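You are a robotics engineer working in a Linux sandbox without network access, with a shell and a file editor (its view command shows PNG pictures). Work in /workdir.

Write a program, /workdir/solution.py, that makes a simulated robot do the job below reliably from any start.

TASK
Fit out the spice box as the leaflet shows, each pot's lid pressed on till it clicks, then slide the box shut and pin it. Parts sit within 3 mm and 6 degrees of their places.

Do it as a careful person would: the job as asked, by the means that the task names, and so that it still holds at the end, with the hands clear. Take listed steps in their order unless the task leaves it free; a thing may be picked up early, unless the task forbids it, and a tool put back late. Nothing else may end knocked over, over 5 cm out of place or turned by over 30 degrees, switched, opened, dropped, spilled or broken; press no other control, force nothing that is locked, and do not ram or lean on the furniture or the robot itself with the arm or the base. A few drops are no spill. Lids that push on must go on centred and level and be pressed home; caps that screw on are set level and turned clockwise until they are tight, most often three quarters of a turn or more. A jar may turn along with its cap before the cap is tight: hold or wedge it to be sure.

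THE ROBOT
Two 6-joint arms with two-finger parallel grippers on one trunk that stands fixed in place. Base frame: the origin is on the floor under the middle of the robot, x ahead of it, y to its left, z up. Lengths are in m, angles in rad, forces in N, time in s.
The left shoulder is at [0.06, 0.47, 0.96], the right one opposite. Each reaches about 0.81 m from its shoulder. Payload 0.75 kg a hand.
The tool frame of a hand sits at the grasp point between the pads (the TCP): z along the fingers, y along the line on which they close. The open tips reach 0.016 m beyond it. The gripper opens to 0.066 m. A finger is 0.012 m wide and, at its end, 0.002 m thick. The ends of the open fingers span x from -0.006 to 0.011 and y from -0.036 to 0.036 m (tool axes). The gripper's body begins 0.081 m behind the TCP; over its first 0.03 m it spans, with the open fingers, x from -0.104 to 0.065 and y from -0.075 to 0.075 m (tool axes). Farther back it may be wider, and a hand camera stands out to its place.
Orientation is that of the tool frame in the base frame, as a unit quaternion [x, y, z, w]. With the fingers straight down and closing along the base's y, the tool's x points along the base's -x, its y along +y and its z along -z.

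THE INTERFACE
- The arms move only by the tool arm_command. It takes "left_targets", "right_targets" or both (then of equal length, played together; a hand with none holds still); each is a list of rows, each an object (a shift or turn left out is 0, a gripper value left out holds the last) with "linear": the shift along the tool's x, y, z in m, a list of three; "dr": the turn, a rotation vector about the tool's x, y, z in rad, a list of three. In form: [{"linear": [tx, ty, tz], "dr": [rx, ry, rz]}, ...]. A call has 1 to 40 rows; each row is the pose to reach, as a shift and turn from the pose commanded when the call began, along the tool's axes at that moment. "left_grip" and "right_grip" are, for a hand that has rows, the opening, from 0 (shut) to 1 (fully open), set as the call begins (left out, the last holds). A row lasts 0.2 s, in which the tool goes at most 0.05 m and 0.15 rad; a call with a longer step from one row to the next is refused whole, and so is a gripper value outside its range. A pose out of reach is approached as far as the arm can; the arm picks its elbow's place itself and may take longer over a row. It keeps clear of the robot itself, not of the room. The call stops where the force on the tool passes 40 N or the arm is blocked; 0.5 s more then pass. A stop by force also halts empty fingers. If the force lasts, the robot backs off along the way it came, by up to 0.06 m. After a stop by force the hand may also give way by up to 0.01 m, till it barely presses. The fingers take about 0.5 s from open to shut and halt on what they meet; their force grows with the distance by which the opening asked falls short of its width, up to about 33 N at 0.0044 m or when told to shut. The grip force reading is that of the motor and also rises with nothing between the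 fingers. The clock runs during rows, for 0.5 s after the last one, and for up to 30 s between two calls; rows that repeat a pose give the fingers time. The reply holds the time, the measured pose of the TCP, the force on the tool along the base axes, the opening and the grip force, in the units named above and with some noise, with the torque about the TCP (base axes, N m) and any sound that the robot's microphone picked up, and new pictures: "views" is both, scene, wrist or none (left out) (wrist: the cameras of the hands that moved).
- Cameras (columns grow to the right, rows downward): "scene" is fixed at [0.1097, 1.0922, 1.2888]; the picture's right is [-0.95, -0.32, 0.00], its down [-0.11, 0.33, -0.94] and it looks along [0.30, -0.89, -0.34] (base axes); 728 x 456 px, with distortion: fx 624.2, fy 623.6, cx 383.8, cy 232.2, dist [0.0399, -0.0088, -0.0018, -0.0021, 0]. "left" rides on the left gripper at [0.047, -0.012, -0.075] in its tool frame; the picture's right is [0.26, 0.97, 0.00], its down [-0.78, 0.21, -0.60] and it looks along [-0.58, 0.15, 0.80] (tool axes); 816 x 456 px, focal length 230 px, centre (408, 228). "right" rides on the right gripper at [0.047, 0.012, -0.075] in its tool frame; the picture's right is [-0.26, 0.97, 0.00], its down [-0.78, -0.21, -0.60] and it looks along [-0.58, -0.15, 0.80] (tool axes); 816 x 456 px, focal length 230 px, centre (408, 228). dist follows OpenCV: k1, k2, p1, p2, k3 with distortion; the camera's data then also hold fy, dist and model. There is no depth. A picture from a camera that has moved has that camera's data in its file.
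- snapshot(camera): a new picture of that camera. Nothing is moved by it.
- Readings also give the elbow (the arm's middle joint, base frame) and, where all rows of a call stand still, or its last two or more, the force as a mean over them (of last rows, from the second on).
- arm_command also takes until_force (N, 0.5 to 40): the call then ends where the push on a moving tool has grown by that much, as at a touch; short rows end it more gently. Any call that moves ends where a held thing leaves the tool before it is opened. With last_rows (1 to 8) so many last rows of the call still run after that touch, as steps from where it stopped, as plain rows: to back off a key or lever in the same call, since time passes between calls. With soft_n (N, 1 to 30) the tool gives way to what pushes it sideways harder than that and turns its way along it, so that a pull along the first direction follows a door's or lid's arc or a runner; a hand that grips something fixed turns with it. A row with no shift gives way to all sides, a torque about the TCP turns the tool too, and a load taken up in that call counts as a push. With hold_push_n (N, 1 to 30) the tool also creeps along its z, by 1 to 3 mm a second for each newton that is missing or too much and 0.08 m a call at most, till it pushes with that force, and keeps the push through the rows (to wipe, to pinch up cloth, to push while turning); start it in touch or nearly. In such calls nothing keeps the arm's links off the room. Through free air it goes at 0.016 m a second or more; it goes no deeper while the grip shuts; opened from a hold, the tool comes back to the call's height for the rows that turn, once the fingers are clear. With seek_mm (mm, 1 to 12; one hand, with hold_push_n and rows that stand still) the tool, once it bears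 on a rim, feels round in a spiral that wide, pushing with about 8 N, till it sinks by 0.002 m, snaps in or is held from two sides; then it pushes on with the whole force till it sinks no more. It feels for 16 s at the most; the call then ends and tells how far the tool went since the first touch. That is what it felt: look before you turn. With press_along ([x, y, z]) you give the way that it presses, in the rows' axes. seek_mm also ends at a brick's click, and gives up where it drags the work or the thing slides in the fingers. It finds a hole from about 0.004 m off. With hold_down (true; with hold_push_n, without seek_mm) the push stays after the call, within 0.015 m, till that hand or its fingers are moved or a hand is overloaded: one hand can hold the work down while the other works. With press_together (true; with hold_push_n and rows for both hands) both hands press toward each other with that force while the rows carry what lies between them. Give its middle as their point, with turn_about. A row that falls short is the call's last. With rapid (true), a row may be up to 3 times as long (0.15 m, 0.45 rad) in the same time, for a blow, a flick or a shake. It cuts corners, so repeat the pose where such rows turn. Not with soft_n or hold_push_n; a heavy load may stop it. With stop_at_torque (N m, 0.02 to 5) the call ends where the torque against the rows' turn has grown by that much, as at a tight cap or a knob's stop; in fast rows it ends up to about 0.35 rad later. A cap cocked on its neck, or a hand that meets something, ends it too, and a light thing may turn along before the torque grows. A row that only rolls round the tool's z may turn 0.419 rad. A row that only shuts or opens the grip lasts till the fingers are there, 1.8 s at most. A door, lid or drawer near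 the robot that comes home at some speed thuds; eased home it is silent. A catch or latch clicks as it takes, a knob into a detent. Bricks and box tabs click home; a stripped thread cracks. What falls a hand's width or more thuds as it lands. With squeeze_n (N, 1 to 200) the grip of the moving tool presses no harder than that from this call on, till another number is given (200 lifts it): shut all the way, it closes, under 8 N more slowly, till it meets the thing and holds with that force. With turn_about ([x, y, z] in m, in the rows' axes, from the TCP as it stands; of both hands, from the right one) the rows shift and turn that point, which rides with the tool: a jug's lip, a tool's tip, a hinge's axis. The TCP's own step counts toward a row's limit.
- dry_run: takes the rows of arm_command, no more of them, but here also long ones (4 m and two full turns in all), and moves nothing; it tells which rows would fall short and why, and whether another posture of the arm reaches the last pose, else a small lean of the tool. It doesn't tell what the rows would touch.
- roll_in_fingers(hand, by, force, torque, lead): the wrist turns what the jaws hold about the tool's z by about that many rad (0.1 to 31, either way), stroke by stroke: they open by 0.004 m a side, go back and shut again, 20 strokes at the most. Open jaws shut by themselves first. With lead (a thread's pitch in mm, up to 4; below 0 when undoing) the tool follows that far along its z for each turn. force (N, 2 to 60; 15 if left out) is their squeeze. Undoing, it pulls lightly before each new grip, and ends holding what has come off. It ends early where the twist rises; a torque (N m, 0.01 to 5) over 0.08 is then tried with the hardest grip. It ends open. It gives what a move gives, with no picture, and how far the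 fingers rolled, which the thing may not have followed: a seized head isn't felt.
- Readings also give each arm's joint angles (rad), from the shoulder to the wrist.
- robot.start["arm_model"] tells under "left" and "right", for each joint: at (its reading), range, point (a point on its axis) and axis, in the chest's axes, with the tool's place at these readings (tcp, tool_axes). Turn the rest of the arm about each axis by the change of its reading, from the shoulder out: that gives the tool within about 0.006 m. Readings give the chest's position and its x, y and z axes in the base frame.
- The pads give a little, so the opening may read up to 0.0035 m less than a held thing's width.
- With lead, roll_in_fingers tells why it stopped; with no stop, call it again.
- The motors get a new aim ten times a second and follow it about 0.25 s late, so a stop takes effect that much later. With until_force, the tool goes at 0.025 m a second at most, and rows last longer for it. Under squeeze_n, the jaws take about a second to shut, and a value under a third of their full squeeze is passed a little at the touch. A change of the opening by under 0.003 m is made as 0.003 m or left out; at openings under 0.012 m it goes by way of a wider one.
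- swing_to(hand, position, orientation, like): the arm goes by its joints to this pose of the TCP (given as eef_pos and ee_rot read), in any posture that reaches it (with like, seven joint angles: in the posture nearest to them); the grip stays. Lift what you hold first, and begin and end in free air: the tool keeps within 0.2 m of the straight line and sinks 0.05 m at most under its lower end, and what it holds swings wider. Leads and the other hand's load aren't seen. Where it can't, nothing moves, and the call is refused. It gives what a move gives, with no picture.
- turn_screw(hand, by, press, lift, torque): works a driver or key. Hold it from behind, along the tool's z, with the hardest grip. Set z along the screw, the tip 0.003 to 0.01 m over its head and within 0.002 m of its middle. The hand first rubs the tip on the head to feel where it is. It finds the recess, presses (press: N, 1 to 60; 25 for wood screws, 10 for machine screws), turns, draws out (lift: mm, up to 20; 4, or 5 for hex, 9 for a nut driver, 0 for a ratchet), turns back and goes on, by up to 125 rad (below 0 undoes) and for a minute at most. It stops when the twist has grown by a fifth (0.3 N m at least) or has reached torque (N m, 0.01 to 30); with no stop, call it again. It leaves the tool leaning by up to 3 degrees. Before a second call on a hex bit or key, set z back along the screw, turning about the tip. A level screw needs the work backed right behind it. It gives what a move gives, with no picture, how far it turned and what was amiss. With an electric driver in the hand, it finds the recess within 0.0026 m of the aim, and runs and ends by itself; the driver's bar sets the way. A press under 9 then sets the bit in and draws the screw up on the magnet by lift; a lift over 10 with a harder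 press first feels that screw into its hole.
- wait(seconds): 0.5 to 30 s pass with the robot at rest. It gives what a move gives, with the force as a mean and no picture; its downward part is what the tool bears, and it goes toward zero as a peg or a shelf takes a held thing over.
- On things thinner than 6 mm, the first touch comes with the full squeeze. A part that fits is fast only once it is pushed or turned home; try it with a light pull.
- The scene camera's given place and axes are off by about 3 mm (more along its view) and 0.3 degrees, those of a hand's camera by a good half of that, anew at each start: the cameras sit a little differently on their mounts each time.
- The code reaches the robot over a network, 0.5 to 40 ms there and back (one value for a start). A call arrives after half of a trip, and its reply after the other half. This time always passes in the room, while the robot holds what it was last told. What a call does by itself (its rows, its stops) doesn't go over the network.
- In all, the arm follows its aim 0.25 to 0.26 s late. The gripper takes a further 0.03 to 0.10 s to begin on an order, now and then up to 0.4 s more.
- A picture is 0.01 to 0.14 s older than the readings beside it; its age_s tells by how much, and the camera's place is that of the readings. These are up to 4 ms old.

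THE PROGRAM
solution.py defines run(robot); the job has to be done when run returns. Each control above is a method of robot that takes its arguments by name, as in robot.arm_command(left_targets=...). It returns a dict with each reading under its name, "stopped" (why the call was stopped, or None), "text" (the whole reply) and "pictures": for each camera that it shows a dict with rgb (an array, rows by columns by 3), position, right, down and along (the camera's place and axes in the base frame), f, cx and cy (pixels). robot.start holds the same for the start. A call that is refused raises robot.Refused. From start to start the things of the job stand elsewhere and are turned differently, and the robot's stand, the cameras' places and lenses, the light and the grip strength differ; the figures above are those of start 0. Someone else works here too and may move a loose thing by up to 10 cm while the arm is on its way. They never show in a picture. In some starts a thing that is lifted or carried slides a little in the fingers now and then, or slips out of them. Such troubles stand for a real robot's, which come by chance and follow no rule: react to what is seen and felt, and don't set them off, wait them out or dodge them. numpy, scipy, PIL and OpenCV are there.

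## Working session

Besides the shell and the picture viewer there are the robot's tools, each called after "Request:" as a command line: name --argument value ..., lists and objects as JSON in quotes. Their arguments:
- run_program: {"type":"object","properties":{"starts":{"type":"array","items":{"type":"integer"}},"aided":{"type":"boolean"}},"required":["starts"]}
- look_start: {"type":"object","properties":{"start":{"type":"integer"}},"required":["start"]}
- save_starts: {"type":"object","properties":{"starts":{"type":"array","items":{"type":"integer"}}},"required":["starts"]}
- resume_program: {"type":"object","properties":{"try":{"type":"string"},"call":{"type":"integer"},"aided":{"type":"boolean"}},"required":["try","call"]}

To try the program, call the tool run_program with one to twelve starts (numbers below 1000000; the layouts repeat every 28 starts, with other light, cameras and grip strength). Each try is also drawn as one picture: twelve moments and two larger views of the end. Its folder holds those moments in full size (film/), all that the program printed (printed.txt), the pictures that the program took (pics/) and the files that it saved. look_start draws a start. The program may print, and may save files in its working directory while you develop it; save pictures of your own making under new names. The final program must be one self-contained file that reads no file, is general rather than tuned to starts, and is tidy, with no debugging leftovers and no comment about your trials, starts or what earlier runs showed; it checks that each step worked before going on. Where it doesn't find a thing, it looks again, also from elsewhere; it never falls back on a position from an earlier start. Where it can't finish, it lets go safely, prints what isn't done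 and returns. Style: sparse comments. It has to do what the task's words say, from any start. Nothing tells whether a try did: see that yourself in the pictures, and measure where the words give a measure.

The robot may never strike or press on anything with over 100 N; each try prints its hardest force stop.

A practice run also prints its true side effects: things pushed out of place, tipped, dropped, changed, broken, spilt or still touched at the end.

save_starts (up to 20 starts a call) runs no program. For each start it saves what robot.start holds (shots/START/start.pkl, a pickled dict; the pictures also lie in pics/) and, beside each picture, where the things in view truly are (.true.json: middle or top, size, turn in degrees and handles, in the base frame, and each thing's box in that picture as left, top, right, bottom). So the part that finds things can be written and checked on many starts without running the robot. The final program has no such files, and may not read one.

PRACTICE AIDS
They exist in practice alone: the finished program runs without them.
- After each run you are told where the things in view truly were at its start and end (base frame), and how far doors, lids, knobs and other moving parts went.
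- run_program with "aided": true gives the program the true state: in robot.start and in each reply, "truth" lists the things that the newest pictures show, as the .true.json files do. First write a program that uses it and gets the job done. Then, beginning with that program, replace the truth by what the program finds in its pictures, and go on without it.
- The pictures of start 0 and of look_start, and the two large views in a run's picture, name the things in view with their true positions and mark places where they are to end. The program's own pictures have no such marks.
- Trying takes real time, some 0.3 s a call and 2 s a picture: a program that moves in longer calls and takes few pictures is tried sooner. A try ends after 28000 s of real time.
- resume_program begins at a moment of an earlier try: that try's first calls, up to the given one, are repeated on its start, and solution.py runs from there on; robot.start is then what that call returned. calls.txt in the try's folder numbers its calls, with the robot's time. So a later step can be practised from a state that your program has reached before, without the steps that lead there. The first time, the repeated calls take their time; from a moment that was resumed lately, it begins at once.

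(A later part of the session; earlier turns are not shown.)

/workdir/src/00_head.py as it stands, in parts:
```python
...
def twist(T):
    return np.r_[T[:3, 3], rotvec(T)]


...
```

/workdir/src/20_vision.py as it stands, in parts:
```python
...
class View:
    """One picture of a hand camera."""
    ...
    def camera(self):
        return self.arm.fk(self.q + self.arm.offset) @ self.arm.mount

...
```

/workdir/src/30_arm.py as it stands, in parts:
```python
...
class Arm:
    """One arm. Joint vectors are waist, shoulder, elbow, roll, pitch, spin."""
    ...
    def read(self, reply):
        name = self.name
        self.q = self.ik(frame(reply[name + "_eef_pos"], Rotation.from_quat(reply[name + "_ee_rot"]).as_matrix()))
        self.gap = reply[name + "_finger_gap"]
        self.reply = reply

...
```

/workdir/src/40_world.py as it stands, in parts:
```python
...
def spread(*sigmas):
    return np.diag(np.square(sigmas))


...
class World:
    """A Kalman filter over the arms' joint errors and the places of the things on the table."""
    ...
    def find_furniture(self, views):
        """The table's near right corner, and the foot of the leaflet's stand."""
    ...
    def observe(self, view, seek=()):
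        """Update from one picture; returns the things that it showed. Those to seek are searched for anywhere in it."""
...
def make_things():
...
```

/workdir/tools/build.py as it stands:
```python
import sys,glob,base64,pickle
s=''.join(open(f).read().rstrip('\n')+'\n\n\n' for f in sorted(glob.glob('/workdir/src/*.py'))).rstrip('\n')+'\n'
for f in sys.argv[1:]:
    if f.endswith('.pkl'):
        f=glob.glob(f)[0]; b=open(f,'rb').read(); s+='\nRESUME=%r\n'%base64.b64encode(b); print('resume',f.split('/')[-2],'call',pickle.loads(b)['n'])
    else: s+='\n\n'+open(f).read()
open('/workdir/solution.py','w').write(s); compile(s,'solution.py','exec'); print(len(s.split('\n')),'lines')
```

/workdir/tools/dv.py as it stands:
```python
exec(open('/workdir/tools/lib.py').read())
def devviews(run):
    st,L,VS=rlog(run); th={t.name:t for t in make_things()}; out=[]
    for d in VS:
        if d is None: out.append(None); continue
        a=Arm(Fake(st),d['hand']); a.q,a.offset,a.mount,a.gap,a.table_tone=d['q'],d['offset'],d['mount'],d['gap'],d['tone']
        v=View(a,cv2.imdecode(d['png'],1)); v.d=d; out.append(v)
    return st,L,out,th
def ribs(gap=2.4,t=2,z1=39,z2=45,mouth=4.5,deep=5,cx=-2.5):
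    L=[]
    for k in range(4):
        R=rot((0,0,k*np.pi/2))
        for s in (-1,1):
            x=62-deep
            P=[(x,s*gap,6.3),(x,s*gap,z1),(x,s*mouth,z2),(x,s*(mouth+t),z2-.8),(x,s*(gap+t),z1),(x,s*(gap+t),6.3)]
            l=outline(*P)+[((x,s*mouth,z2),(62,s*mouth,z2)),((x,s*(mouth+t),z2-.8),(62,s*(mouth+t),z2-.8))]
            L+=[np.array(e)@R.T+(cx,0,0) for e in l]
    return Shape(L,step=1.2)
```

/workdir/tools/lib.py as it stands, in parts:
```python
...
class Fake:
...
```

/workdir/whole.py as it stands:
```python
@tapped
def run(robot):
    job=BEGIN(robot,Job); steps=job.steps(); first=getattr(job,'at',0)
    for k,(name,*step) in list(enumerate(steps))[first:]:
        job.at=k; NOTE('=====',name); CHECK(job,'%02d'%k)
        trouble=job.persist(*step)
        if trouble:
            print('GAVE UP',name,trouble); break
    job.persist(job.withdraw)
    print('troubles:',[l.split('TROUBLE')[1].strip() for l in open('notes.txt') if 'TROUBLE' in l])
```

Request:
run_program --starts '[133,135,137,139,140,141,142,143,144,145,146,147]'

```text
start 133: the program ran to its end; ended at 18 s after 9 calls; force stops 0; side effects: none; picture: runs/023_start133/film.png
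truly, at the start (base frame, m): spice box middle [0.494, -0.131, 0.774], turned -134.0 degrees; slotted divider middle [0.535, -0.35, 0.765], turned -90.0 degrees; slotted divider middle [0.575, -0.35, 0.765], turned -90.0 degrees; red spice pot middle [0.625, 0.135, 0.756], turned 178.0 degrees; yellow spice pot middle [0.362, 0.087, 0.756], turned 139.0 degrees; green spice pot middle [0.344, -0.105, 0.756], turned 159.0 degrees; blue spice pot middle [0.58, 0.234, 0.756], turned 26.0 degrees; sliding lid middle [0.409, -0.458, 0.749], turned 53.0 degrees; locking pin middle [0.672, -0.525, 0.747], turned -151.0 degrees; red pot lid middle [0.336, 0.254, 0.751], turned -157.0 degrees; yellow pot lid middle [0.543, 0.042, 0.751], turned -162.0 degrees; green pot lid middle [0.481, 0.122, 0.751], turned 3.0 degrees; blue pot lid middle [0.427, 0.254, 0.751], turned -2.0 degrees
truly, at the end (base frame, m): spice box middle [0.494, -0.131, 0.774], turned -134.0 degrees; slotted divider middle [0.535, -0.35, 0.765], turned -90.0 degrees; slotted divider middle [0.575, -0.35, 0.765], turned -90.0 degrees; red spice pot middle [0.625, 0.135, 0.756], turned 178.0 degrees; yellow spice pot middle [0.362, 0.087, 0.756], turned 139.0 degrees; green spice pot middle [0.344, -0.105, 0.756], turned 159.0 degrees; blue spice pot middle [0.58, 0.234, 0.756], turned 26.0 degrees; sliding lid middle [0.409, -0.458, 0.749], turned 53.0 degrees; locking pin middle [0.672, -0.525, 0.747], turned -151.0 degrees; red pot lid middle [0.336, 0.254, 0.751], turned -157.0 degrees; yellow pot lid middle [0.543, 0.042, 0.751], turned -162.0 degrees; green pot lid middle [0.481, 0.122, 0.751], turned 3.0 degrees; blue pot lid middle [0.427, 0.254, 0.751], turned -2.0 degrees; leaflet middle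 [0.77, -0.125, 0.873], turned -88.0 degrees
hing.index, thing.index] += self.freedom(thing, shift, turn)
                                          ~~~~~~~~~~~~^^^^^^^^^^^^^^^^^^^^
  File "solution.py", line 811, in freedom
    C[3:, 3:] -= C[3:, 3:] @ np.outer(*[thing.place[:3, 2]] * 2)
numpy._core._exceptions._UFuncOutputCastingError: Cannot cast ufunc 'subtract' output from dtype('float64') to dtype('int64') with casting rule 'same_kind'

start 135: the program ran to its end; ended at 18 s after 9 calls; force stops 0; side effects: none; picture: runs/023_start135/film.png
truly, at the start (base frame, m): spice box middle [0.414, -0.106, 0.774], turned 169.0 degrees; slotted divider middle [0.535, -0.35, 0.765], turned -90.0 degrees; slotted divider middle [0.575, -0.35, 0.765], turned -90.0 degrees; red spice pot middle [0.578, -0.072, 0.756], turned -40.0 degrees; yellow spice pot middle [0.418, 0.241, 0.756], turned 154.0 degrees; green spice pot middle [0.423, 0.072, 0.756], turned 34.0 degrees; blue spice pot middle [0.317, 0.058, 0.756], turned -169.0 degrees; sliding lid middle [0.408, -0.442, 0.749], turned -111.0 degrees; locking pin middle [0.521, -0.502, 0.747], turned 75.0 degrees; red pot lid middle [0.684, 0.174, 0.751], turned 170.0 degrees; yellow pot lid middle [0.449, -0.293, 0.751], turned 4.0 degrees; green pot lid middle [0.543, 0.086, 0.751], turned 156.0 degrees; blue pot lid middle [0.53, 0.172, 0.751], turned 98.0 degrees; leaflet middle [0.742, -0.2, 0.873], turned -87.0 degrees
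truly, at the end (base frame, m): spice box middle [0.414, -0.106, 0.774], turned 169.0 degrees; slotted divider middle [0.535, -0.35, 0.765], turned -90.0 degrees; slotted divider middle [0.575, -0.35, 0.765], turned -90.0 degrees; red spice pot middle [0.578, -0.072, 0.756], turned -40.0 degrees; yellow spice pot middle [0.418, 0.241, 0.756], turned 154.0 degrees; green spice pot middle [0.423, 0.072, 0.756], turned 34.0 degrees; blue spice pot middle [0.317, 0.058, 0.756], turned -169.0 degrees; sliding lid middle [0.408, -0.442, 0.749], turned -111.0 degrees; locking pin middle [0.521, -0.502, 0.747], turned 75.0 degrees; red pot lid middle [0.684, 0.174, 0.751], turned 170.0 degrees; yellow pot lid middle [0.449, -0.293, 0.751], turned 4.0 degrees; green pot lid middle [0.543, 0.086, 0.751], turned 156.0 degrees; blue pot lid middle [0.53, 0.172, 0.751], turned 98.0 degrees; leaflet middle [0.742, -0.2, 0.873], turned -87.0 degrees
hing.index, thing.index] += self.freedom(thing, shift, turn)
                                          ~~~~~~~~~~~~^^^^^^^^^^^^^^^^^^^^
  File "solution.py", line 811, in freedom
    C[3:, 3:] -= C[3:, 3:] @ np.outer(*[thing.place[:3, 2]] * 2)
numpy._core._exceptions._UFuncOutputCastingError: Cannot cast ufunc 'subtract' output from dtype('float64') to dtype('int64') with casting rule 'same_kind'

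start 137: the program ran to its end; ended at 19 s after 9 calls; force stops 0; side effects: none; picture: runs/023_start137/film.png
truly, at the start (base frame, m): spice box middle [0.517, -0.145, 0.774], turned -128.0 degrees; slotted divider middle [0.535, -0.35, 0.765], turned -90.0 degrees; slotted divider middle [0.575, -0.35, 0.765], turned -90.0 degrees; red spice pot middle [0.368, 0.043, 0.756], turned 97.0 degrees; yellow spice pot middle [0.363, 0.162, 0.756], turned 44.0 degrees; green spice pot middle [0.405, 0.277, 0.756], turned -117.0 degrees; blue spice pot middle [0.35, -0.071, 0.756], turned 6.0 degrees; sliding lid middle [0.432, -0.343, 0.749], turned -85.0 degrees; locking pin middle [0.497, -0.55, 0.747], turned 25.0 degrees; red pot lid middle [0.445, 0.014, 0.751], turned 67.0 degrees; yellow pot lid middle [0.574, 0.111, 0.751], turned -175.0 degrees; green pot lid middle [0.585, 0.301, 0.751], turned 90.0 degrees; blue pot lid middle [0.663, 0.195, 0.751], turned 133.0 degrees
truly, at the end (base frame, m): spice box middle [0.517, -0.145, 0.774], turned -128.0 degrees; slotted divider middle [0.535, -0.35, 0.765], turned -90.0 degrees; slotted divider middle [0.575, -0.35, 0.765], turned -90.0 degrees; red spice pot middle [0.368, 0.043, 0.756], turned 97.0 degrees; yellow spice pot middle [0.363, 0.162, 0.756], turned 44.0 degrees; green spice pot middle [0.405, 0.277, 0.756], turned -117.0 degrees; blue spice pot middle [0.35, -0.071, 0.756], turned 6.0 degrees; sliding lid middle [0.432, -0.343, 0.749], turned -85.0 degrees; red pot lid middle [0.445, 0.014, 0.751], turned 67.0 degrees; yellow pot lid middle [0.574, 0.111, 0.751], turned -175.0 degrees; green pot lid middle [0.585, 0.301, 0.751], turned 90.0 degrees; blue pot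 lid middle [0.663, 0.195, 0.751], turned 133.0 degrees; leaflet middle [0.77, -0.141, 0.873], turned -93.0 degrees
hing.index, thing.index] += self.freedom(thing, shift, turn)
                                          ~~~~~~~~~~~~^^^^^^^^^^^^^^^^^^^^
  File "solution.py", line 811, in freedom
    C[3:, 3:] -= C[3:, 3:] @ np.outer(*[thing.place[:3, 2]] * 2)
numpy._core._exceptions._UFuncOutputCastingError: Cannot cast ufunc 'subtract' output from dtype('float64') to dtype('int64') with casting rule 'same_kind'

start 139: the program ran to its end; ended at 22 s after 9 calls; force stops 0; side effects: none; picture: runs/023_start139/film.png
truly, at the start (base frame, m): spice box middle [0.439, -0.044, 0.774], turned -169.0 degrees; slotted divider middle [0.585, -0.3, 0.765], turned -90.0 degrees; slotted divider middle [0.625, -0.3, 0.765], turned -90.0 degrees; red spice pot middle [0.657, -0.144, 0.756], turned 101.0 degrees; yellow spice pot middle [0.49, 0.165, 0.756], turned 123.0 degrees; green spice pot middle [0.628, -0.063, 0.756], turned 152.0 degrees; blue spice pot middle [0.401, 0.086, 0.756], turned 19.0 degrees; sliding lid middle [0.461, -0.382, 0.749], turned 3.0 degrees; locking pin middle [0.51, -0.177, 0.747], turned -5.0 degrees; red pot lid middle [0.436, 0.372, 0.751], turned 180.0 degrees; yellow pot lid middle [0.579, 0.055, 0.751], turned 160.0 degrees; green pot lid middle [0.717, 0.222, 0.751], turned 20.0 degrees; blue pot lid middle [0.647, 0.344, 0.751], turned -132.0 degrees
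truly, at the end (base frame, m): spice box middle [0.439, -0.044, 0.774], turned -169.0 degrees; slotted divider middle [0.585, -0.3, 0.765], turned -90.0 degrees; slotted divider middle [0.625, -0.3, 0.765], turned -90.0 degrees; red spice pot middle [0.657, -0.144, 0.756], turned 101.0 degrees; yellow spice pot middle [0.49, 0.165, 0.756], turned 123.0 degrees; green spice pot middle [0.628, -0.063, 0.756], turned 152.0 degrees; blue spice pot middle [0.401, 0.086, 0.756], turned 19.0 degrees; sliding lid middle [0.461, -0.382, 0.749], turned 3.0 degrees; locking pin middle [0.51, -0.177, 0.747], turned -5.0 degrees; red pot lid middle [0.436, 0.372, 0.751], turned 180.0 degrees; yellow pot lid middle [0.579, 0.055, 0.751], turned 160.0 degrees; green pot lid middle [0.717, 0.222, 0.751], turned 20.0 degrees; blue pot lid middle [0.647, 0.344, 0.751], turned -132.0 degrees
hing.index, thing.index] += self.freedom(thing, shift, turn)
                                          ~~~~~~~~~~~~^^^^^^^^^^^^^^^^^^^^
  File "solution.py", line 811, in freedom
    C[3:, 3:] -= C[3:, 3:] @ np.outer(*[thing.place[:3, 2]] * 2)
numpy._core._exceptions._UFuncOutputCastingError: Cannot cast ufunc 'subtract' output from dtype('float64') to dtype('int64') with casting rule 'same_kind'

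start 140: the program ran to its end; ended at 19 s after 9 calls; force stops 0; side effects: none; picture: runs/023_start140/film.png
truly, at the start (base frame, m): spice box middle [0.467, -0.235, 0.774], turned 3.0 degrees; slotted divider middle [0.585, -0.35, 0.765], turned -90.0 degrees; slotted divider middle [0.625, -0.35, 0.765], turned -90.0 degrees; red spice pot middle [0.462, -0.081, 0.756], turned 21.0 degrees; yellow spice pot middle [0.508, 0.197, 0.756], turned -118.0 degrees; green spice pot middle [0.701, 0.268, 0.756], turned 33.0 degrees; blue spice pot middle [0.574, -0.082, 0.756], turned -138.0 degrees; sliding lid middle [0.459, -0.459, 0.749], turned -163.0 degrees; locking pin middle [0.647, -0.118, 0.747], turned 153.0 degrees; red pot lid middle [0.393, 0.209, 0.751], turned -176.0 degrees; yellow pot lid middle [0.555, 0.111, 0.751], turned 56.0 degrees; green pot lid middle [0.437, 0.112, 0.751], turned 103.0 degrees; blue pot lid middle [0.456, 0.022, 0.751], turned -163.0 degrees
truly, at the end (base frame, m): spice box middle [0.467, -0.235, 0.774], turned 3.0 degrees; slotted divider middle [0.585, -0.35, 0.765], turned -90.0 degrees; slotted divider middle [0.625, -0.35, 0.765], turned -90.0 degrees; red spice pot middle [0.462, -0.081, 0.756], turned 21.0 degrees; yellow spice pot middle [0.508, 0.197, 0.756], turned -118.0 degrees; green spice pot middle [0.701, 0.268, 0.756], turned 33.0 degrees; blue spice pot middle [0.574, -0.082, 0.756], turned -138.0 degrees; sliding lid middle [0.459, -0.459, 0.749], turned -163.0 degrees; locking pin middle [0.647, -0.118, 0.747], turned 153.0 degrees; red pot lid middle [0.393, 0.209, 0.751], turned -176.0 degrees; yellow pot lid middle [0.555, 0.111, 0.751], turned 56.0 degrees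; green pot lid middle [0.437, 0.112, 0.751], turned 103.0 degrees; blue pot lid middle [0.456, 0.022, 0.751], turned -163.0 degrees
hing.index, thing.index] += self.freedom(thing, shift, turn)
                                          ~~~~~~~~~~~~^^^^^^^^^^^^^^^^^^^^
  File "solution.py", line 811, in freedom
    C[3:, 3:] -= C[3:, 3:] @ np.outer(*[thing.place[:3, 2]] * 2)
numpy._core._exceptions._UFuncOutputCastingError: Cannot cast ufunc 'subtract' output from dtype('float64') to dtype('int64') with casting rule 'same_kind'

start 141: the program ran to its end; ended at 19 s after 9 calls; force stops 0; side effects: none; picture: runs/023_start141/film.png
truly, at the start (base frame, m): spice box middle [0.523, -0.093, 0.774], turned -85.0 degrees; slotted divider middle [0.585, -0.35, 0.765], turned -90.0 degrees; slotted divider middle [0.625, -0.35, 0.765], turned -90.0 degrees; red spice pot middle [0.427, 0.037, 0.756], turned -171.0 degrees; yellow spice pot middle [0.581, 0.284, 0.756], turned -166.0 degrees; green spice pot middle [0.486, 0.159, 0.756], turned 117.0 degrees; blue spice pot middle [0.397, -0.052, 0.756], turned -159.0 degrees; sliding lid middle [0.45, -0.335, 0.749], turned 168.0 degrees; locking pin middle [0.535, -0.498, 0.747], turned 152.0 degrees; red pot lid middle [0.451, 0.295, 0.751], turned 88.0 degrees; yellow pot lid middle [0.569, 0.049, 0.751], turned -138.0 degrees; green pot lid middle [0.673, 0.142, 0.751], turned -99.0 degrees; blue pot lid middle [0.592, 0.154, 0.751], turned -175.0 degrees
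truly, at the end (base frame, m): spice box middle [0.523, -0.093, 0.774], turned -85.0 degrees; slotted divider middle [0.585, -0.35, 0.765], turned -90.0 degrees; slotted divider middle [0.625, -0.35, 0.765], turned -90.0 degrees; red spice pot middle [0.427, 0.037, 0.756], turned -171.0 degrees; yellow spice pot middle [0.581, 0.284, 0.756], turned -166.0 degrees; green spice pot middle [0.486, 0.159, 0.756], turned 117.0 degrees; blue spice pot middle [0.397, -0.052, 0.756], turned -159.0 degrees; sliding lid middle [0.45, -0.335, 0.749], turned 168.0 degrees; locking pin middle [0.535, -0.498, 0.747], turned 152.0 degrees; red pot lid middle [0.451, 0.295, 0.751], turned 88.0 degrees; yellow pot lid middle [0.569, 0.049, 0.751], turned -138.0 degrees; green pot lid middle [0.673, 0.142, 0.751], turned -99.0 degrees; blue pot lid middle [0.592, 0.154, 0.751], turned -175.0 degrees
hing.index, thing.index] += self.freedom(thing, shift, turn)
                                          ~~~~~~~~~~~~^^^^^^^^^^^^^^^^^^^^
  File "solution.py", line 811, in freedom
    C[3:, 3:] -= C[3:, 3:] @ np.outer(*[thing.place[:3, 2]] * 2)
numpy._core._exceptions._UFuncOutputCastingError: Cannot cast ufunc 'subtract' output from dtype('float64') to dtype('int64') with casting rule 'same_kind'

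start 142: the program ran to its end; ended at 18 s after 9 calls; force stops 0; side effects: none; picture: runs/023_start142/film.png
truly, at the start (base frame, m): spice box middle [0.458, -0.243, 0.774], turned -88.0 degrees; slotted divider middle [0.585, -0.3, 0.765], turned -90.0 degrees; slotted divider middle [0.625, -0.3, 0.765], turned -90.0 degrees; red spice pot middle [0.447, -0.059, 0.756], turned 107.0 degrees; yellow spice pot middle [0.481, 0.109, 0.756], turned -74.0 degrees; green spice pot middle [0.537, 0.002, 0.756], turned 176.0 degrees; blue spice pot middle [0.4, 0.053, 0.756], turned 136.0 degrees; sliding lid middle [0.481, -0.443, 0.749], turned 84.0 degrees; locking pin middle [0.619, -0.178, 0.747], turned 140.0 degrees; red pot lid middle [0.57, 0.222, 0.751], turned 155.0 degrees; yellow pot lid middle [0.429, 0.264, 0.751], turned -41.0 degrees; green pot lid middle [0.699, 0.26, 0.751], turned -56.0 degrees; blue pot lid middle [0.553, 0.309, 0.751], turned 88.0 degrees
truly, at the end (base frame, m): spice box middle [0.458, -0.243, 0.774], turned -88.0 degrees; slotted divider middle [0.585, -0.3, 0.765], turned -90.0 degrees; slotted divider middle [0.625, -0.3, 0.765], turned -90.0 degrees; red spice pot middle [0.447, -0.059, 0.756], turned 107.0 degrees; yellow spice pot middle [0.481, 0.109, 0.756], turned -74.0 degrees; green spice pot middle [0.537, 0.002, 0.756], turned 176.0 degrees; blue spice pot middle [0.4, 0.053, 0.756], turned 136.0 degrees; sliding lid middle [0.481, -0.443, 0.749], turned 84.0 degrees; locking pin middle [0.619, -0.178, 0.747], turned 140.0 degrees; red pot lid middle [0.57, 0.222, 0.751], turned 155.0 degrees; yellow pot lid middle [0.429, 0.264, 0.751], turned -41.0 degrees; green pot lid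 middle [0.699, 0.26, 0.751], turned -56.0 degrees; blue pot lid middle [0.553, 0.309, 0.751], turned 88.0 degrees; leaflet middle [0.778, -0.13, 0.873], turned -96.0 degrees
hing.index, thing.index] += self.freedom(thing, shift, turn)
                                          ~~~~~~~~~~~~^^^^^^^^^^^^^^^^^^^^
  File "solution.py", line 811, in freedom
    C[3:, 3:] -= C[3:, 3:] @ np.outer(*[thing.place[:3, 2]] * 2)
numpy._core._exceptions._UFuncOutputCastingError: Cannot cast ufunc 'subtract' output from dtype('float64') to dtype('int64') with casting rule 'same_kind'

start 143: the program ran to its end; ended at 18 s after 9 calls; force stops 0; side effects: none; picture: runs/023_start143/film.png
truly, at the start (base frame, m): spice box middle [0.415, -0.101, 0.774], turned 56.0 degrees; slotted divider middle [0.535, -0.3, 0.765], turned -90.0 degrees; slotted divider middle [0.575, -0.3, 0.765], turned -90.0 degrees; red spice pot middle [0.577, -0.025, 0.756], turned -128.0 degrees; yellow spice pot middle [0.395, 0.281, 0.756], turned -143.0 degrees; green spice pot middle [0.35, 0.071, 0.756], turned 94.0 degrees; blue spice pot middle [0.587, -0.116, 0.756], turned -3.0 degrees; sliding lid middle [0.394, -0.378, 0.749], turned -11.0 degrees; locking pin middle [0.622, -0.185, 0.747], turned 84.0 degrees; red pot lid middle [0.466, 0.057, 0.751], turned 98.0 degrees; yellow pot lid middle [0.605, 0.08, 0.751], turned 120.0 degrees; green pot lid middle [0.363, 0.367, 0.751], turned -49.0 degrees; blue pot lid middle [0.467, 0.161, 0.751], turned 99.0 degrees
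truly, at the end (base frame, m): spice box middle [0.415, -0.101, 0.774], turned 56.0 degrees; slotted divider middle [0.535, -0.3, 0.765], turned -90.0 degrees; slotted divider middle [0.575, -0.3, 0.765], turned -90.0 degrees; red spice pot middle [0.577, -0.025, 0.756], turned -128.0 degrees; yellow spice pot middle [0.395, 0.281, 0.756], turned -143.0 degrees; green spice pot middle [0.35, 0.071, 0.756], turned 94.0 degrees; blue spice pot middle [0.587, -0.116, 0.756], turned -3.0 degrees; sliding lid middle [0.394, -0.378, 0.749], turned -11.0 degrees; locking pin middle [0.622, -0.185, 0.747], turned 84.0 degrees; red pot lid middle [0.466, 0.057, 0.751], turned 98.0 degrees; yellow pot lid middle [0.605, 0.08, 0.751], turned 120.0 degrees; green pot lid middle [0.363, 0.367, 0.751], turned -49.0 degrees; blue pot lid middle [0.467, 0.161, 0.751], turned 99.0 degrees; leaflet middle [0.774, -0.108, 0.873], turned -92.0 degrees
hing.index, thing.index] += self.freedom(thing, shift, turn)
                                          ~~~~~~~~~~~~^^^^^^^^^^^^^^^^^^^^
  File "solution.py", line 811, in freedom
    C[3:, 3:] -= C[3:, 3:] @ np.outer(*[thing.place[:3, 2]] * 2)
numpy._core._exceptions._UFuncOutputCastingError: Cannot cast ufunc 'subtract' output from dtype('float64') to dtype('int64') with casting rule 'same_kind'

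start 144: the program ran to its end; ended at 19 s after 9 calls; force stops 0; side effects: none; picture: runs/023_start144/film.png
truly, at the start (base frame, m): spice box middle [0.408, -0.114, 0.774], turned -89.0 degrees; slotted divider middle [0.535, -0.35, 0.765], turned -90.0 degrees; slotted divider middle [0.575, -0.35, 0.765], turned -90.0 degrees; red spice pot middle [0.397, -0.313, 0.756], turned 172.0 degrees; yellow spice pot middle [0.528, 0.05, 0.756], turned -149.0 degrees; green spice pot middle [0.563, -0.038, 0.756], turned 162.0 degrees; blue spice pot middle [0.367, 0.041, 0.756], turned 110.0 degrees; sliding lid middle [0.429, -0.47, 0.749], turned 97.0 degrees; locking pin middle [0.506, -0.251, 0.747], turned 107.0 degrees; red pot lid middle [0.39, 0.305, 0.751], turned -164.0 degrees; yellow pot lid middle [0.555, 0.222, 0.751], turned 4.0 degrees; green pot lid middle [0.471, 0.184, 0.751], turned -59.0 degrees; blue pot lid middle [0.365, 0.165, 0.751], turned -162.0 degrees
truly, at the end (base frame, m): spice box middle [0.408, -0.114, 0.774], turned -89.0 degrees; slotted divider middle [0.535, -0.35, 0.765], turned -90.0 degrees; slotted divider middle [0.575, -0.35, 0.765], turned -90.0 degrees; red spice pot middle [0.397, -0.313, 0.756], turned 172.0 degrees; yellow spice pot middle [0.528, 0.05, 0.756], turned -149.0 degrees; green spice pot middle [0.563, -0.038, 0.756], turned 162.0 degrees; blue spice pot middle [0.367, 0.041, 0.756], turned 110.0 degrees; sliding lid middle [0.429, -0.47, 0.749], turned 97.0 degrees; locking pin middle [0.506, -0.251, 0.747], turned 107.0 degrees; red pot lid middle [0.39, 0.305, 0.751], turned -164.0 degrees; yellow pot lid middle [0.555, 0.222, 0.751], turned 4.0 degrees; green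 pot lid middle [0.471, 0.184, 0.751], turned -59.0 degrees; blue pot lid middle [0.365, 0.165, 0.751], turned -162.0 degrees; leaflet middle [0.757, -0.059, 0.873], turned -89.0 degrees
hing.index, thing.index] += self.freedom(thing, shift, turn)
                                          ~~~~~~~~~~~~^^^^^^^^^^^^^^^^^^^^
  File "solution.py", line 811, in freedom
    C[3:, 3:] -= C[3:, 3:] @ np.outer(*[thing.place[:3, 2]] * 2)
numpy._core._exceptions._UFuncOutputCastingError: Cannot cast ufunc 'subtract' output from dtype('float64') to dtype('int64') with casting rule 'same_kind'

start 145: the program ran to its end; ended at 18 s after 9 calls; force stops 0; side effects: none; picture: runs/023_start145/film.png
truly, at the start (base frame, m): spice box middle [0.532, -0.164, 0.774], turned 162.0 degrees; slotted divider middle [0.535, -0.35, 0.765], turned -90.0 degrees; slotted divider middle [0.575, -0.35, 0.765], turned -90.0 degrees; red spice pot middle [0.35, 0.205, 0.756], turned -107.0 degrees; yellow spice pot middle [0.429, 0.079, 0.756], turned 12.0 degrees; green spice pot middle [0.565, 0.178, 0.756], turned 101.0 degrees; blue spice pot middle [0.356, -0.001, 0.756], turned 108.0 degrees; sliding lid middle [0.4, -0.44, 0.749], turned 97.0 degrees; locking pin middle [0.502, -0.554, 0.747], turned 82.0 degrees; red pot lid middle [0.439, 0.292, 0.751], turned -153.0 degrees; yellow pot lid middle [0.559, 0.017, 0.751], turned 114.0 degrees; green pot lid middle [0.369, -0.115, 0.751], turned 114.0 degrees; blue pot lid middle [0.48, 0.16, 0.751], turned 8.0 degrees
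truly, at the end (base frame, m): spice box middle [0.532, -0.164, 0.774], turned 162.0 degrees; slotted divider middle [0.535, -0.35, 0.765], turned -90.0 degrees; slotted divider middle [0.575, -0.35, 0.765], turned -90.0 degrees; red spice pot middle [0.35, 0.205, 0.756], turned -107.0 degrees; yellow spice pot middle [0.429, 0.079, 0.756], turned 12.0 degrees; green spice pot middle [0.565, 0.178, 0.756], turned 101.0 degrees; blue spice pot middle [0.356, -0.001, 0.756], turned 108.0 degrees; sliding lid middle [0.4, -0.44, 0.749], turned 97.0 degrees; locking pin middle [0.502, -0.554, 0.747], turned 82.0 degrees; red pot lid middle [0.439, 0.292, 0.751], turned -153.0 degrees; yellow pot lid middle [0.559, 0.017, 0.751], turned 114.0 degrees; green pot lid middle [0.369, -0.115, 0.751], turned 114.0 degrees; blue pot lid middle [0.48, 0.16, 0.751], turned 8.0 degrees; leaflet middle [0.756, -0.231, 0.873], turned -85.0 degrees
hing.index, thing.index] += self.freedom(thing, shift, turn)
                                          ~~~~~~~~~~~~^^^^^^^^^^^^^^^^^^^^
  File "solution.py", line 811, in freedom
    C[3:, 3:] -= C[3:, 3:] @ np.outer(*[thing.place[:3, 2]] * 2)
numpy._core._exceptions._UFuncOutputCastingError: Cannot cast ufunc 'subtract' output from dtype('float64') to dtype('int64') with casting rule 'same_kind'

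start 146: the program ran to its end; ended at 18 s after 9 calls; force stops 0; side effects: none; picture: runs/023_start146/film.png
truly, at the start (base frame, m): spice box middle [0.482, -0.167, 0.774], turned 52.0 degrees; slotted divider middle [0.585, -0.35, 0.765], turned -90.0 degrees; slotted divider middle [0.625, -0.35, 0.765], turned -90.0 degrees; red spice pot middle [0.54, -0.005, 0.756], turned -87.0 degrees; yellow spice pot middle [0.447, 0.114, 0.756], turned -81.0 degrees; green spice pot middle [0.418, 0.328, 0.756], turned -109.0 degrees; blue spice pot middle [0.458, 0.23, 0.756], turned 151.0 degrees; sliding lid middle [0.451, -0.38, 0.749], turned 94.0 degrees; locking pin middle [0.634, -0.52, 0.747], turned -117.0 degrees; red pot lid middle [0.506, 0.324, 0.751], turned -15.0 degrees; yellow pot lid middle [0.612, 0.1, 0.751], turned 173.0 degrees; green pot lid middle [0.634, -0.041, 0.751], turned 132.0 degrees; blue pot lid middle [0.647, 0.223, 0.751], turned -29.0 degrees
truly, at the end (base frame, m): spice box middle [0.482, -0.167, 0.774], turned 52.0 degrees; slotted divider middle [0.585, -0.35, 0.765], turned -90.0 degrees; slotted divider middle [0.625, -0.35, 0.765], turned -90.0 degrees; red spice pot middle [0.54, -0.005, 0.756], turned -87.0 degrees; yellow spice pot middle [0.447, 0.114, 0.756], turned -81.0 degrees; green spice pot middle [0.418, 0.328, 0.756], turned -109.0 degrees; blue spice pot middle [0.458, 0.23, 0.756], turned 151.0 degrees; sliding lid middle [0.451, -0.38, 0.749], turned 94.0 degrees; locking pin middle [0.634, -0.52, 0.747], turned -117.0 degrees; red pot lid middle [0.506, 0.324, 0.751], turned -15.0 degrees; yellow pot lid middle [0.612, 0.1, 0.751], turned 173.0 degrees; green pot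 lid middle [0.634, -0.041, 0.751], turned 132.0 degrees; blue pot lid middle [0.647, 0.223, 0.751], turned -29.0 degrees
hing.index, thing.index] += self.freedom(thing, shift, turn)
                                          ~~~~~~~~~~~~^^^^^^^^^^^^^^^^^^^^
  File "solution.py", line 811, in freedom
    C[3:, 3:] -= C[3:, 3:] @ np.outer(*[thing.place[:3, 2]] * 2)
numpy._core._exceptions._UFuncOutputCastingError: Cannot cast ufunc 'subtract' output from dtype('float64') to dtype('int64') with casting rule 'same_kind'

start 147: the program ran to its end; ended at 19 s after 9 calls; force stops 0; side effects: none; picture: runs/023_start147/film.png
truly, at the start (base frame, m): spice box middle [0.399, -0.178, 0.774], turned 178.0 degrees; slotted divider middle [0.535, -0.35, 0.765], turned -90.0 degrees; slotted divider middle [0.575, -0.35, 0.765], turned -90.0 degrees; red spice pot middle [0.493, -0.027, 0.756], turned -109.0 degrees; yellow spice pot middle [0.397, 0.246, 0.756], turned 19.0 degrees; green spice pot middle [0.585, 0.016, 0.756], turned -133.0 degrees; blue spice pot middle [0.339, -0.027, 0.756], turned 149.0 degrees; sliding lid middle [0.431, -0.481, 0.749], turned 87.0 degrees; locking pin middle [0.522, -0.163, 0.747], turned -4.0 degrees; red pot lid middle [0.593, 0.157, 0.751], turned -105.0 degrees; yellow pot lid middle [0.58, -0.088, 0.751], turned -108.0 degrees; green pot lid middle [0.387, 0.062, 0.751], turned -64.0 degrees; blue pot lid middle [0.529, 0.252, 0.751], turned -64.0 degrees
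truly, at the end (base frame, m): spice box middle [0.399, -0.178, 0.774], turned 178.0 degrees; slotted divider middle [0.535, -0.35, 0.765], turned -90.0 degrees; slotted divider middle [0.575, -0.35, 0.765], turned -90.0 degrees; red spice pot middle [0.493, -0.027, 0.756], turned -109.0 degrees; yellow spice pot middle [0.397, 0.246, 0.756], turned 19.0 degrees; green spice pot middle [0.585, 0.016, 0.756], turned -133.0 degrees; blue spice pot middle [0.339, -0.027, 0.756], turned 149.0 degrees; sliding lid middle [0.431, -0.481, 0.749], turned 87.0 degrees; locking pin middle [0.522, -0.163, 0.747], turned -4.0 degrees; red pot lid middle [0.593, 0.157, 0.751], turned -105.0 degrees; yellow pot lid middle [0.58, -0.088, 0.751], turned -108.0 degrees; green pot lid middle [0.387, 0.062, 0.751], turned -64.0 degrees; blue pot lid middle [0.529, 0.252, 0.751], turned -64.0 degrees; leaflet middle [0.774, -0.083, 0.873], turned -89.0 degrees
hing.index, thing.index] += self.freedom(thing, shift, turn)
                                          ~~~~~~~~~~~~^^^^^^^^^^^^^^^^^^^^
  File "solution.py", line 811, in freedom
    C[3:, 3:] -= C[3:, 3:] @ np.outer(*[thing.place[:3, 2]] * 2)
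numpy._core._exceptions._UFuncOutputCastingError: Cannot cast ufunc 'subtract' output from dtype('float64') to dtype('int64') with casting rule 'same_kind'
```

```bash
cd /workdir && export OMP_NUM_THREADS=1 OPENBLAS_NUM_THREADS=1 && sed -i 's/return np.diag(np.square(sigmas))/return np.diag(np.square(sigmas, dtype=float))/' src/40_world.py && cat > tools/smoke.py <<'E'
"""replay the survey's pictures of a recorded run through the present World"""
exec(open('/workdir/tools/dv.py').read())
for run in sys.argv[1:]:
    st,L,V,th=devviews(run); A={h:Arm(Fake(st),h) for h in('left','right')}; w=World(list(A.values()),make_things()); t0=time.time()
    wanted=[t for t in w.things if 'divider' not in t.name]; views=[]
    for v in V[:24]:
        a=A[v.d['hand']]; a.q,a.mount,a.gap=v.d['q'],v.d['mount'],v.d['gap']; u=View(a,v.rgb); w.observe(u,[t for t in wanted if not t.known]); u.cache.clear(); views.append(u)
    old={n:V[23].camera@X for n,X in V[23].d['X'].items()}
    print(run,'%.0f s'%(time.time()-t0),[(t.name,np.round(np.abs(t.pose-old[t.name])[:3,3].max()*1000,1).item()) if t.known and t.name in old else (t.name,t.known,t.name in old) for t in wanted])
    w.find_furniture(views[::2]); print(w.corner,twist(w.stand)*1000)
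E
python3 tools/smoke.py 022_start133 022_start139 && python3 tools/build.py tools/dev.py whole.py
```

```text
022_start133 10 s [('box', 0.2), ('rack', 0.1), ('sliding lid', 0.1), ('red pot', 0.2), ('yellow pot', 0.2), ('green pot', 0.2), ('blue pot', 0.3), ('red pot lid', 0.2), ('yellow pot lid', 0.2), ('green pot lid', 0.2), ('blue pot lid', 0.2), ('pin', 0.1)]
[ 0.31 -0.62] [ 684.   -130.    740.      0.      0.     26.18]
022_start139 11 s [('box', 0.0), ('rack', 0.0), ('sliding lid', 0.0), ('red pot', 0.0), ('yellow pot', 0.0), ('green pot', 0.0), ('blue pot', 0.0), ('red pot lid', 0.0), ('yellow pot lid', 0.0), ('green pot lid', 0.0), ('blue pot lid', 0.0), ('pin', 0.0)]
[ 0.35 -0.56] [744.   -85.   740.     0.     0.    52.36]
2024 lines
```

Request:
run_program --starts '[133,135,137,139,140,141]'

```text
start 133: the program ran to its end; ended at 1254 s after 686 calls; force stops 0; side effects: none; picture: runs/024_start133/film.png
truly, at the start (base frame, m): spice box middle [0.494, -0.131, 0.774], turned -134.0 degrees; slotted divider middle [0.535, -0.35, 0.765], turned -90.0 degrees; slotted divider middle [0.575, -0.35, 0.765], turned -90.0 degrees; red spice pot middle [0.625, 0.135, 0.756], turned 178.0 degrees; yellow spice pot middle [0.362, 0.087, 0.756], turned 139.0 degrees; green spice pot middle [0.344, -0.105, 0.756], turned 159.0 degrees; blue spice pot middle [0.58, 0.234, 0.756], turned 26.0 degrees; sliding lid middle [0.409, -0.458, 0.749], turned 53.0 degrees; locking pin middle [0.672, -0.525, 0.747], turned -151.0 degrees; red pot lid middle [0.336, 0.254, 0.751], turned -157.0 degrees; yellow pot lid middle [0.543, 0.042, 0.751], turned -162.0 degrees; green pot lid middle [0.481, 0.122, 0.751], turned 3.0 degrees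; blue pot lid middle [0.427, 0.254, 0.751], turned -2.0 degrees
truly, at the end (base frame, m): spice box middle [0.399, -0.273, 0.774], turned 116.0 degrees; sliding lid middle [0.397, -0.271, 0.806], turned 116.0 degrees; locking pin middle [0.37, -0.213, 0.807], turned 100.0 degrees; blue pot lid middle [0.414, -0.233, 0.783], turned 166.0 degrees
troubles: ['the upper divider does not go in']

start 135: the program ran to its end; ended at 1240 s after 741 calls; force stops 0; side effects: none; picture: runs/024_start135/film.png
truly, at the start (base frame, m): spice box middle [0.414, -0.106, 0.774], turned 169.0 degrees; slotted divider middle [0.535, -0.35, 0.765], turned -90.0 degrees; slotted divider middle [0.575, -0.35, 0.765], turned -90.0 degrees; red spice pot middle [0.578, -0.072, 0.756], turned -40.0 degrees; yellow spice pot middle [0.418, 0.241, 0.756], turned 154.0 degrees; green spice pot middle [0.423, 0.072, 0.756], turned 34.0 degrees; blue spice pot middle [0.317, 0.058, 0.756], turned -169.0 degrees; sliding lid middle [0.408, -0.442, 0.749], turned -111.0 degrees; locking pin middle [0.521, -0.502, 0.747], turned 75.0 degrees; red pot lid middle [0.684, 0.174, 0.751], turned 170.0 degrees; yellow pot lid middle [0.449, -0.293, 0.751], turned 4.0 degrees; green pot lid middle [0.543, 0.086, 0.751], turned 156.0 degrees; blue pot lid middle [0.53, 0.172, 0.751], turned 98.0 degrees; leaflet middle [0.742, -0.2, 0.873], turned -87.0 degrees
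truly, at the end (base frame, m): spice box middle [0.407, -0.16, 0.774], turned 119.0 degrees; sliding lid middle [0.405, -0.158, 0.806], turned 119.0 degrees; locking pin middle [0.374, -0.103, 0.807], turned 31.0 degrees
troubles: []

start 137: the program ran to its end; ended at 1098 s after 639 calls; force stops 0; side effects: none; picture: runs/024_start137/film.png
truly, at the start (base frame, m): spice box middle [0.517, -0.145, 0.774], turned -128.0 degrees; slotted divider middle [0.535, -0.35, 0.765], turned -90.0 degrees; slotted divider middle [0.575, -0.35, 0.765], turned -90.0 degrees; red spice pot middle [0.368, 0.043, 0.756], turned 97.0 degrees; yellow spice pot middle [0.363, 0.162, 0.756], turned 44.0 degrees; green spice pot middle [0.405, 0.277, 0.756], turned -117.0 degrees; blue spice pot middle [0.35, -0.071, 0.756], turned 6.0 degrees; sliding lid middle [0.432, -0.343, 0.749], turned -85.0 degrees; locking pin middle [0.497, -0.55, 0.747], turned 25.0 degrees; red pot lid middle [0.445, 0.014, 0.751], turned 67.0 degrees; yellow pot lid middle [0.574, 0.111, 0.751], turned -175.0 degrees; green pot lid middle [0.585, 0.301, 0.751], turned 90.0 degrees; blue pot lid middle [0.663, 0.195, 0.751], turned 133.0 degrees
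truly, at the end (base frame, m): spice box middle [0.493, -0.141, 0.774], turned -119.0 degrees; sliding lid middle [0.491, -0.143, 0.806], turned -119.0 degrees; locking pin middle [0.46, -0.198, 0.807], turned 63.0 degrees; red pot lid middle [0.538, -0.126, 0.783], turned 64.0 degrees; yellow pot lid middle [0.506, -0.183, 0.783], turned 81.0 degrees; blue pot lid middle [0.45, -0.151, 0.783], turned 15.0 degrees
troubles: []

start 139: the program ran to its end; ended at 1511 s after 883 calls; force stops 0; side effects: none; picture: runs/024_start139/film.png
truly, at the start (base frame, m): spice box middle [0.439, -0.044, 0.774], turned -169.0 degrees; slotted divider middle [0.585, -0.3, 0.765], turned -90.0 degrees; slotted divider middle [0.625, -0.3, 0.765], turned -90.0 degrees; red spice pot middle [0.657, -0.144, 0.756], turned 101.0 degrees; yellow spice pot middle [0.49, 0.165, 0.756], turned 123.0 degrees; green spice pot middle [0.628, -0.063, 0.756], turned 152.0 degrees; blue spice pot middle [0.401, 0.086, 0.756], turned 19.0 degrees; sliding lid middle [0.461, -0.382, 0.749], turned 3.0 degrees; locking pin middle [0.51, -0.177, 0.747], turned -5.0 degrees; red pot lid middle [0.436, 0.372, 0.751], turned 180.0 degrees; yellow pot lid middle [0.579, 0.055, 0.751], turned 160.0 degrees; green pot lid middle [0.717, 0.222, 0.751], turned 20.0 degrees; blue pot lid middle [0.647, 0.344, 0.751], turned -132.0 degrees
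truly, at the end (base frame, m): spice box middle [0.407, -0.345, 0.774], turned 96.0 degrees; sliding lid middle [0.406, -0.341, 0.806], turned 96.0 degrees; locking pin middle [0.4, -0.278, 0.807], turned 94.0 degrees; blue pot lid middle [0.436, -0.313, 0.783], turned 115.0 degrees
troubles: []

start 140: the program ran to its end; ended at 1334 s after 735 calls; force stops 0; side effects: none; picture: runs/024_start140/film.png
truly, at the start (base frame, m): spice box middle [0.467, -0.235, 0.774], turned 3.0 degrees; slotted divider middle [0.585, -0.35, 0.765], turned -90.0 degrees; slotted divider middle [0.625, -0.35, 0.765], turned -90.0 degrees; red spice pot middle [0.462, -0.081, 0.756], turned 21.0 degrees; yellow spice pot middle [0.508, 0.197, 0.756], turned -118.0 degrees; green spice pot middle [0.701, 0.268, 0.756], turned 33.0 degrees; blue spice pot middle [0.574, -0.082, 0.756], turned -138.0 degrees; sliding lid middle [0.459, -0.459, 0.749], turned -163.0 degrees; locking pin middle [0.647, -0.118, 0.747], turned 153.0 degrees; red pot lid middle [0.393, 0.209, 0.751], turned -176.0 degrees; yellow pot lid middle [0.555, 0.111, 0.751], turned 56.0 degrees; green pot lid middle [0.437, 0.112, 0.751], turned 103.0 degrees; blue pot lid middle [0.456, 0.022, 0.751], turned -163.0 degrees
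truly, at the end (base frame, m): spice box middle [0.468, -0.423, 0.774], turned 91.0 degrees; slotted divider middle [0.468, -0.425, 0.765], turned -89.0 degrees; slotted divider middle [0.468, -0.425, 0.765], turned -179.0 degrees; green spice pot middle [0.502, -0.457, 0.762], turned -86.0 degrees; blue spice pot middle [0.499, -0.393, 0.762], turned 92.0 degrees; sliding lid middle [0.466, -0.278, 0.749], turned 91.0 degrees; locking pin middle [0.647, -0.118, 0.747], turned 153.0 degrees; red pot lid middle [0.436, -0.455, 0.783], turned 107.0 degrees; yellow pot lid middle [0.435, -0.392, 0.783], turned 94.0 degrees; green pot lid middle [0.502, -0.457, 0.783], turned 105.0 degrees; blue pot lid middle [0.499, -0.393, 0.783], turned 93.0 degrees
GAVE UP slide the box shut the sliding lid is jammed
troubles: ['the sliding lid is not in its place', 'the sliding lid is not in its place', 'the sliding lid is not in its place', 'the sliding lid is not in its place', 'the sliding lid is not in its place', 'the sliding lid is jammed', 'the sliding lid is jammed', 'the sliding lid is jammed']

start 141: the program ran to its end; ended at 589 s after 348 calls; force stops 0; side effects: none; picture: runs/024_start141/film.png
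truly, at the start (base frame, m): spice box middle [0.523, -0.093, 0.774], turned -85.0 degrees; slotted divider middle [0.585, -0.35, 0.765], turned -90.0 degrees; slotted divider middle [0.625, -0.35, 0.765], turned -90.0 degrees; red spice pot middle [0.427, 0.037, 0.756], turned -171.0 degrees; yellow spice pot middle [0.581, 0.284, 0.756], turned -166.0 degrees; green spice pot middle [0.486, 0.159, 0.756], turned 117.0 degrees; blue spice pot middle [0.397, -0.052, 0.756], turned -159.0 degrees; sliding lid middle [0.45, -0.335, 0.749], turned 168.0 degrees; locking pin middle [0.535, -0.498, 0.747], turned 152.0 degrees; red pot lid middle [0.451, 0.295, 0.751], turned 88.0 degrees; yellow pot lid middle [0.569, 0.049, 0.751], turned -138.0 degrees; green pot lid middle [0.673, 0.142, 0.751], turned -99.0 degrees; blue pot lid middle [0.592, 0.154, 0.751], turned -175.0 degrees
truly, at the end (base frame, m): spice box middle [0.518, -0.142, 0.774], turned -120.0 degrees; slotted divider middle [0.585, -0.35, 0.765], turned -90.0 degrees; slotted divider middle [0.543, -0.106, 0.809], turned -124.0 degrees; red spice pot middle [0.427, 0.037, 0.756], turned -171.0 degrees; yellow spice pot middle [0.581, 0.284, 0.756], turned -166.0 degrees; green spice pot middle [0.486, 0.159, 0.756], turned 117.0 degrees; blue spice pot middle [0.397, -0.052, 0.756], turned -159.0 degrees; sliding lid middle [0.45, -0.335, 0.749], turned 168.0 degrees; locking pin middle [0.535, -0.498, 0.747], turned 152.0 degrees; red pot lid middle [0.451, 0.295, 0.751], turned 88.0 degrees; yellow pot lid middle [0.569, 0.049, 0.751], turned -138.0 degrees; green pot lid middle [0.673, 0.142, 0.751], turned -99.0 degrees; blue pot lid middle [0.592, 0.154, 0.751], turned -175.0 degrees
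GAVE UP fit the lower divider the lower divider is not in its place
troubles: ['the lower divider does not go down', 'the lower divider does not go down', 'the lower divider does not go down', 'the lower divider does not go down', 'the lower divider does not go down', 'the lower divider is not in its place', 'the lower divider is not in its place', 'the lower divider is not in its place']
```

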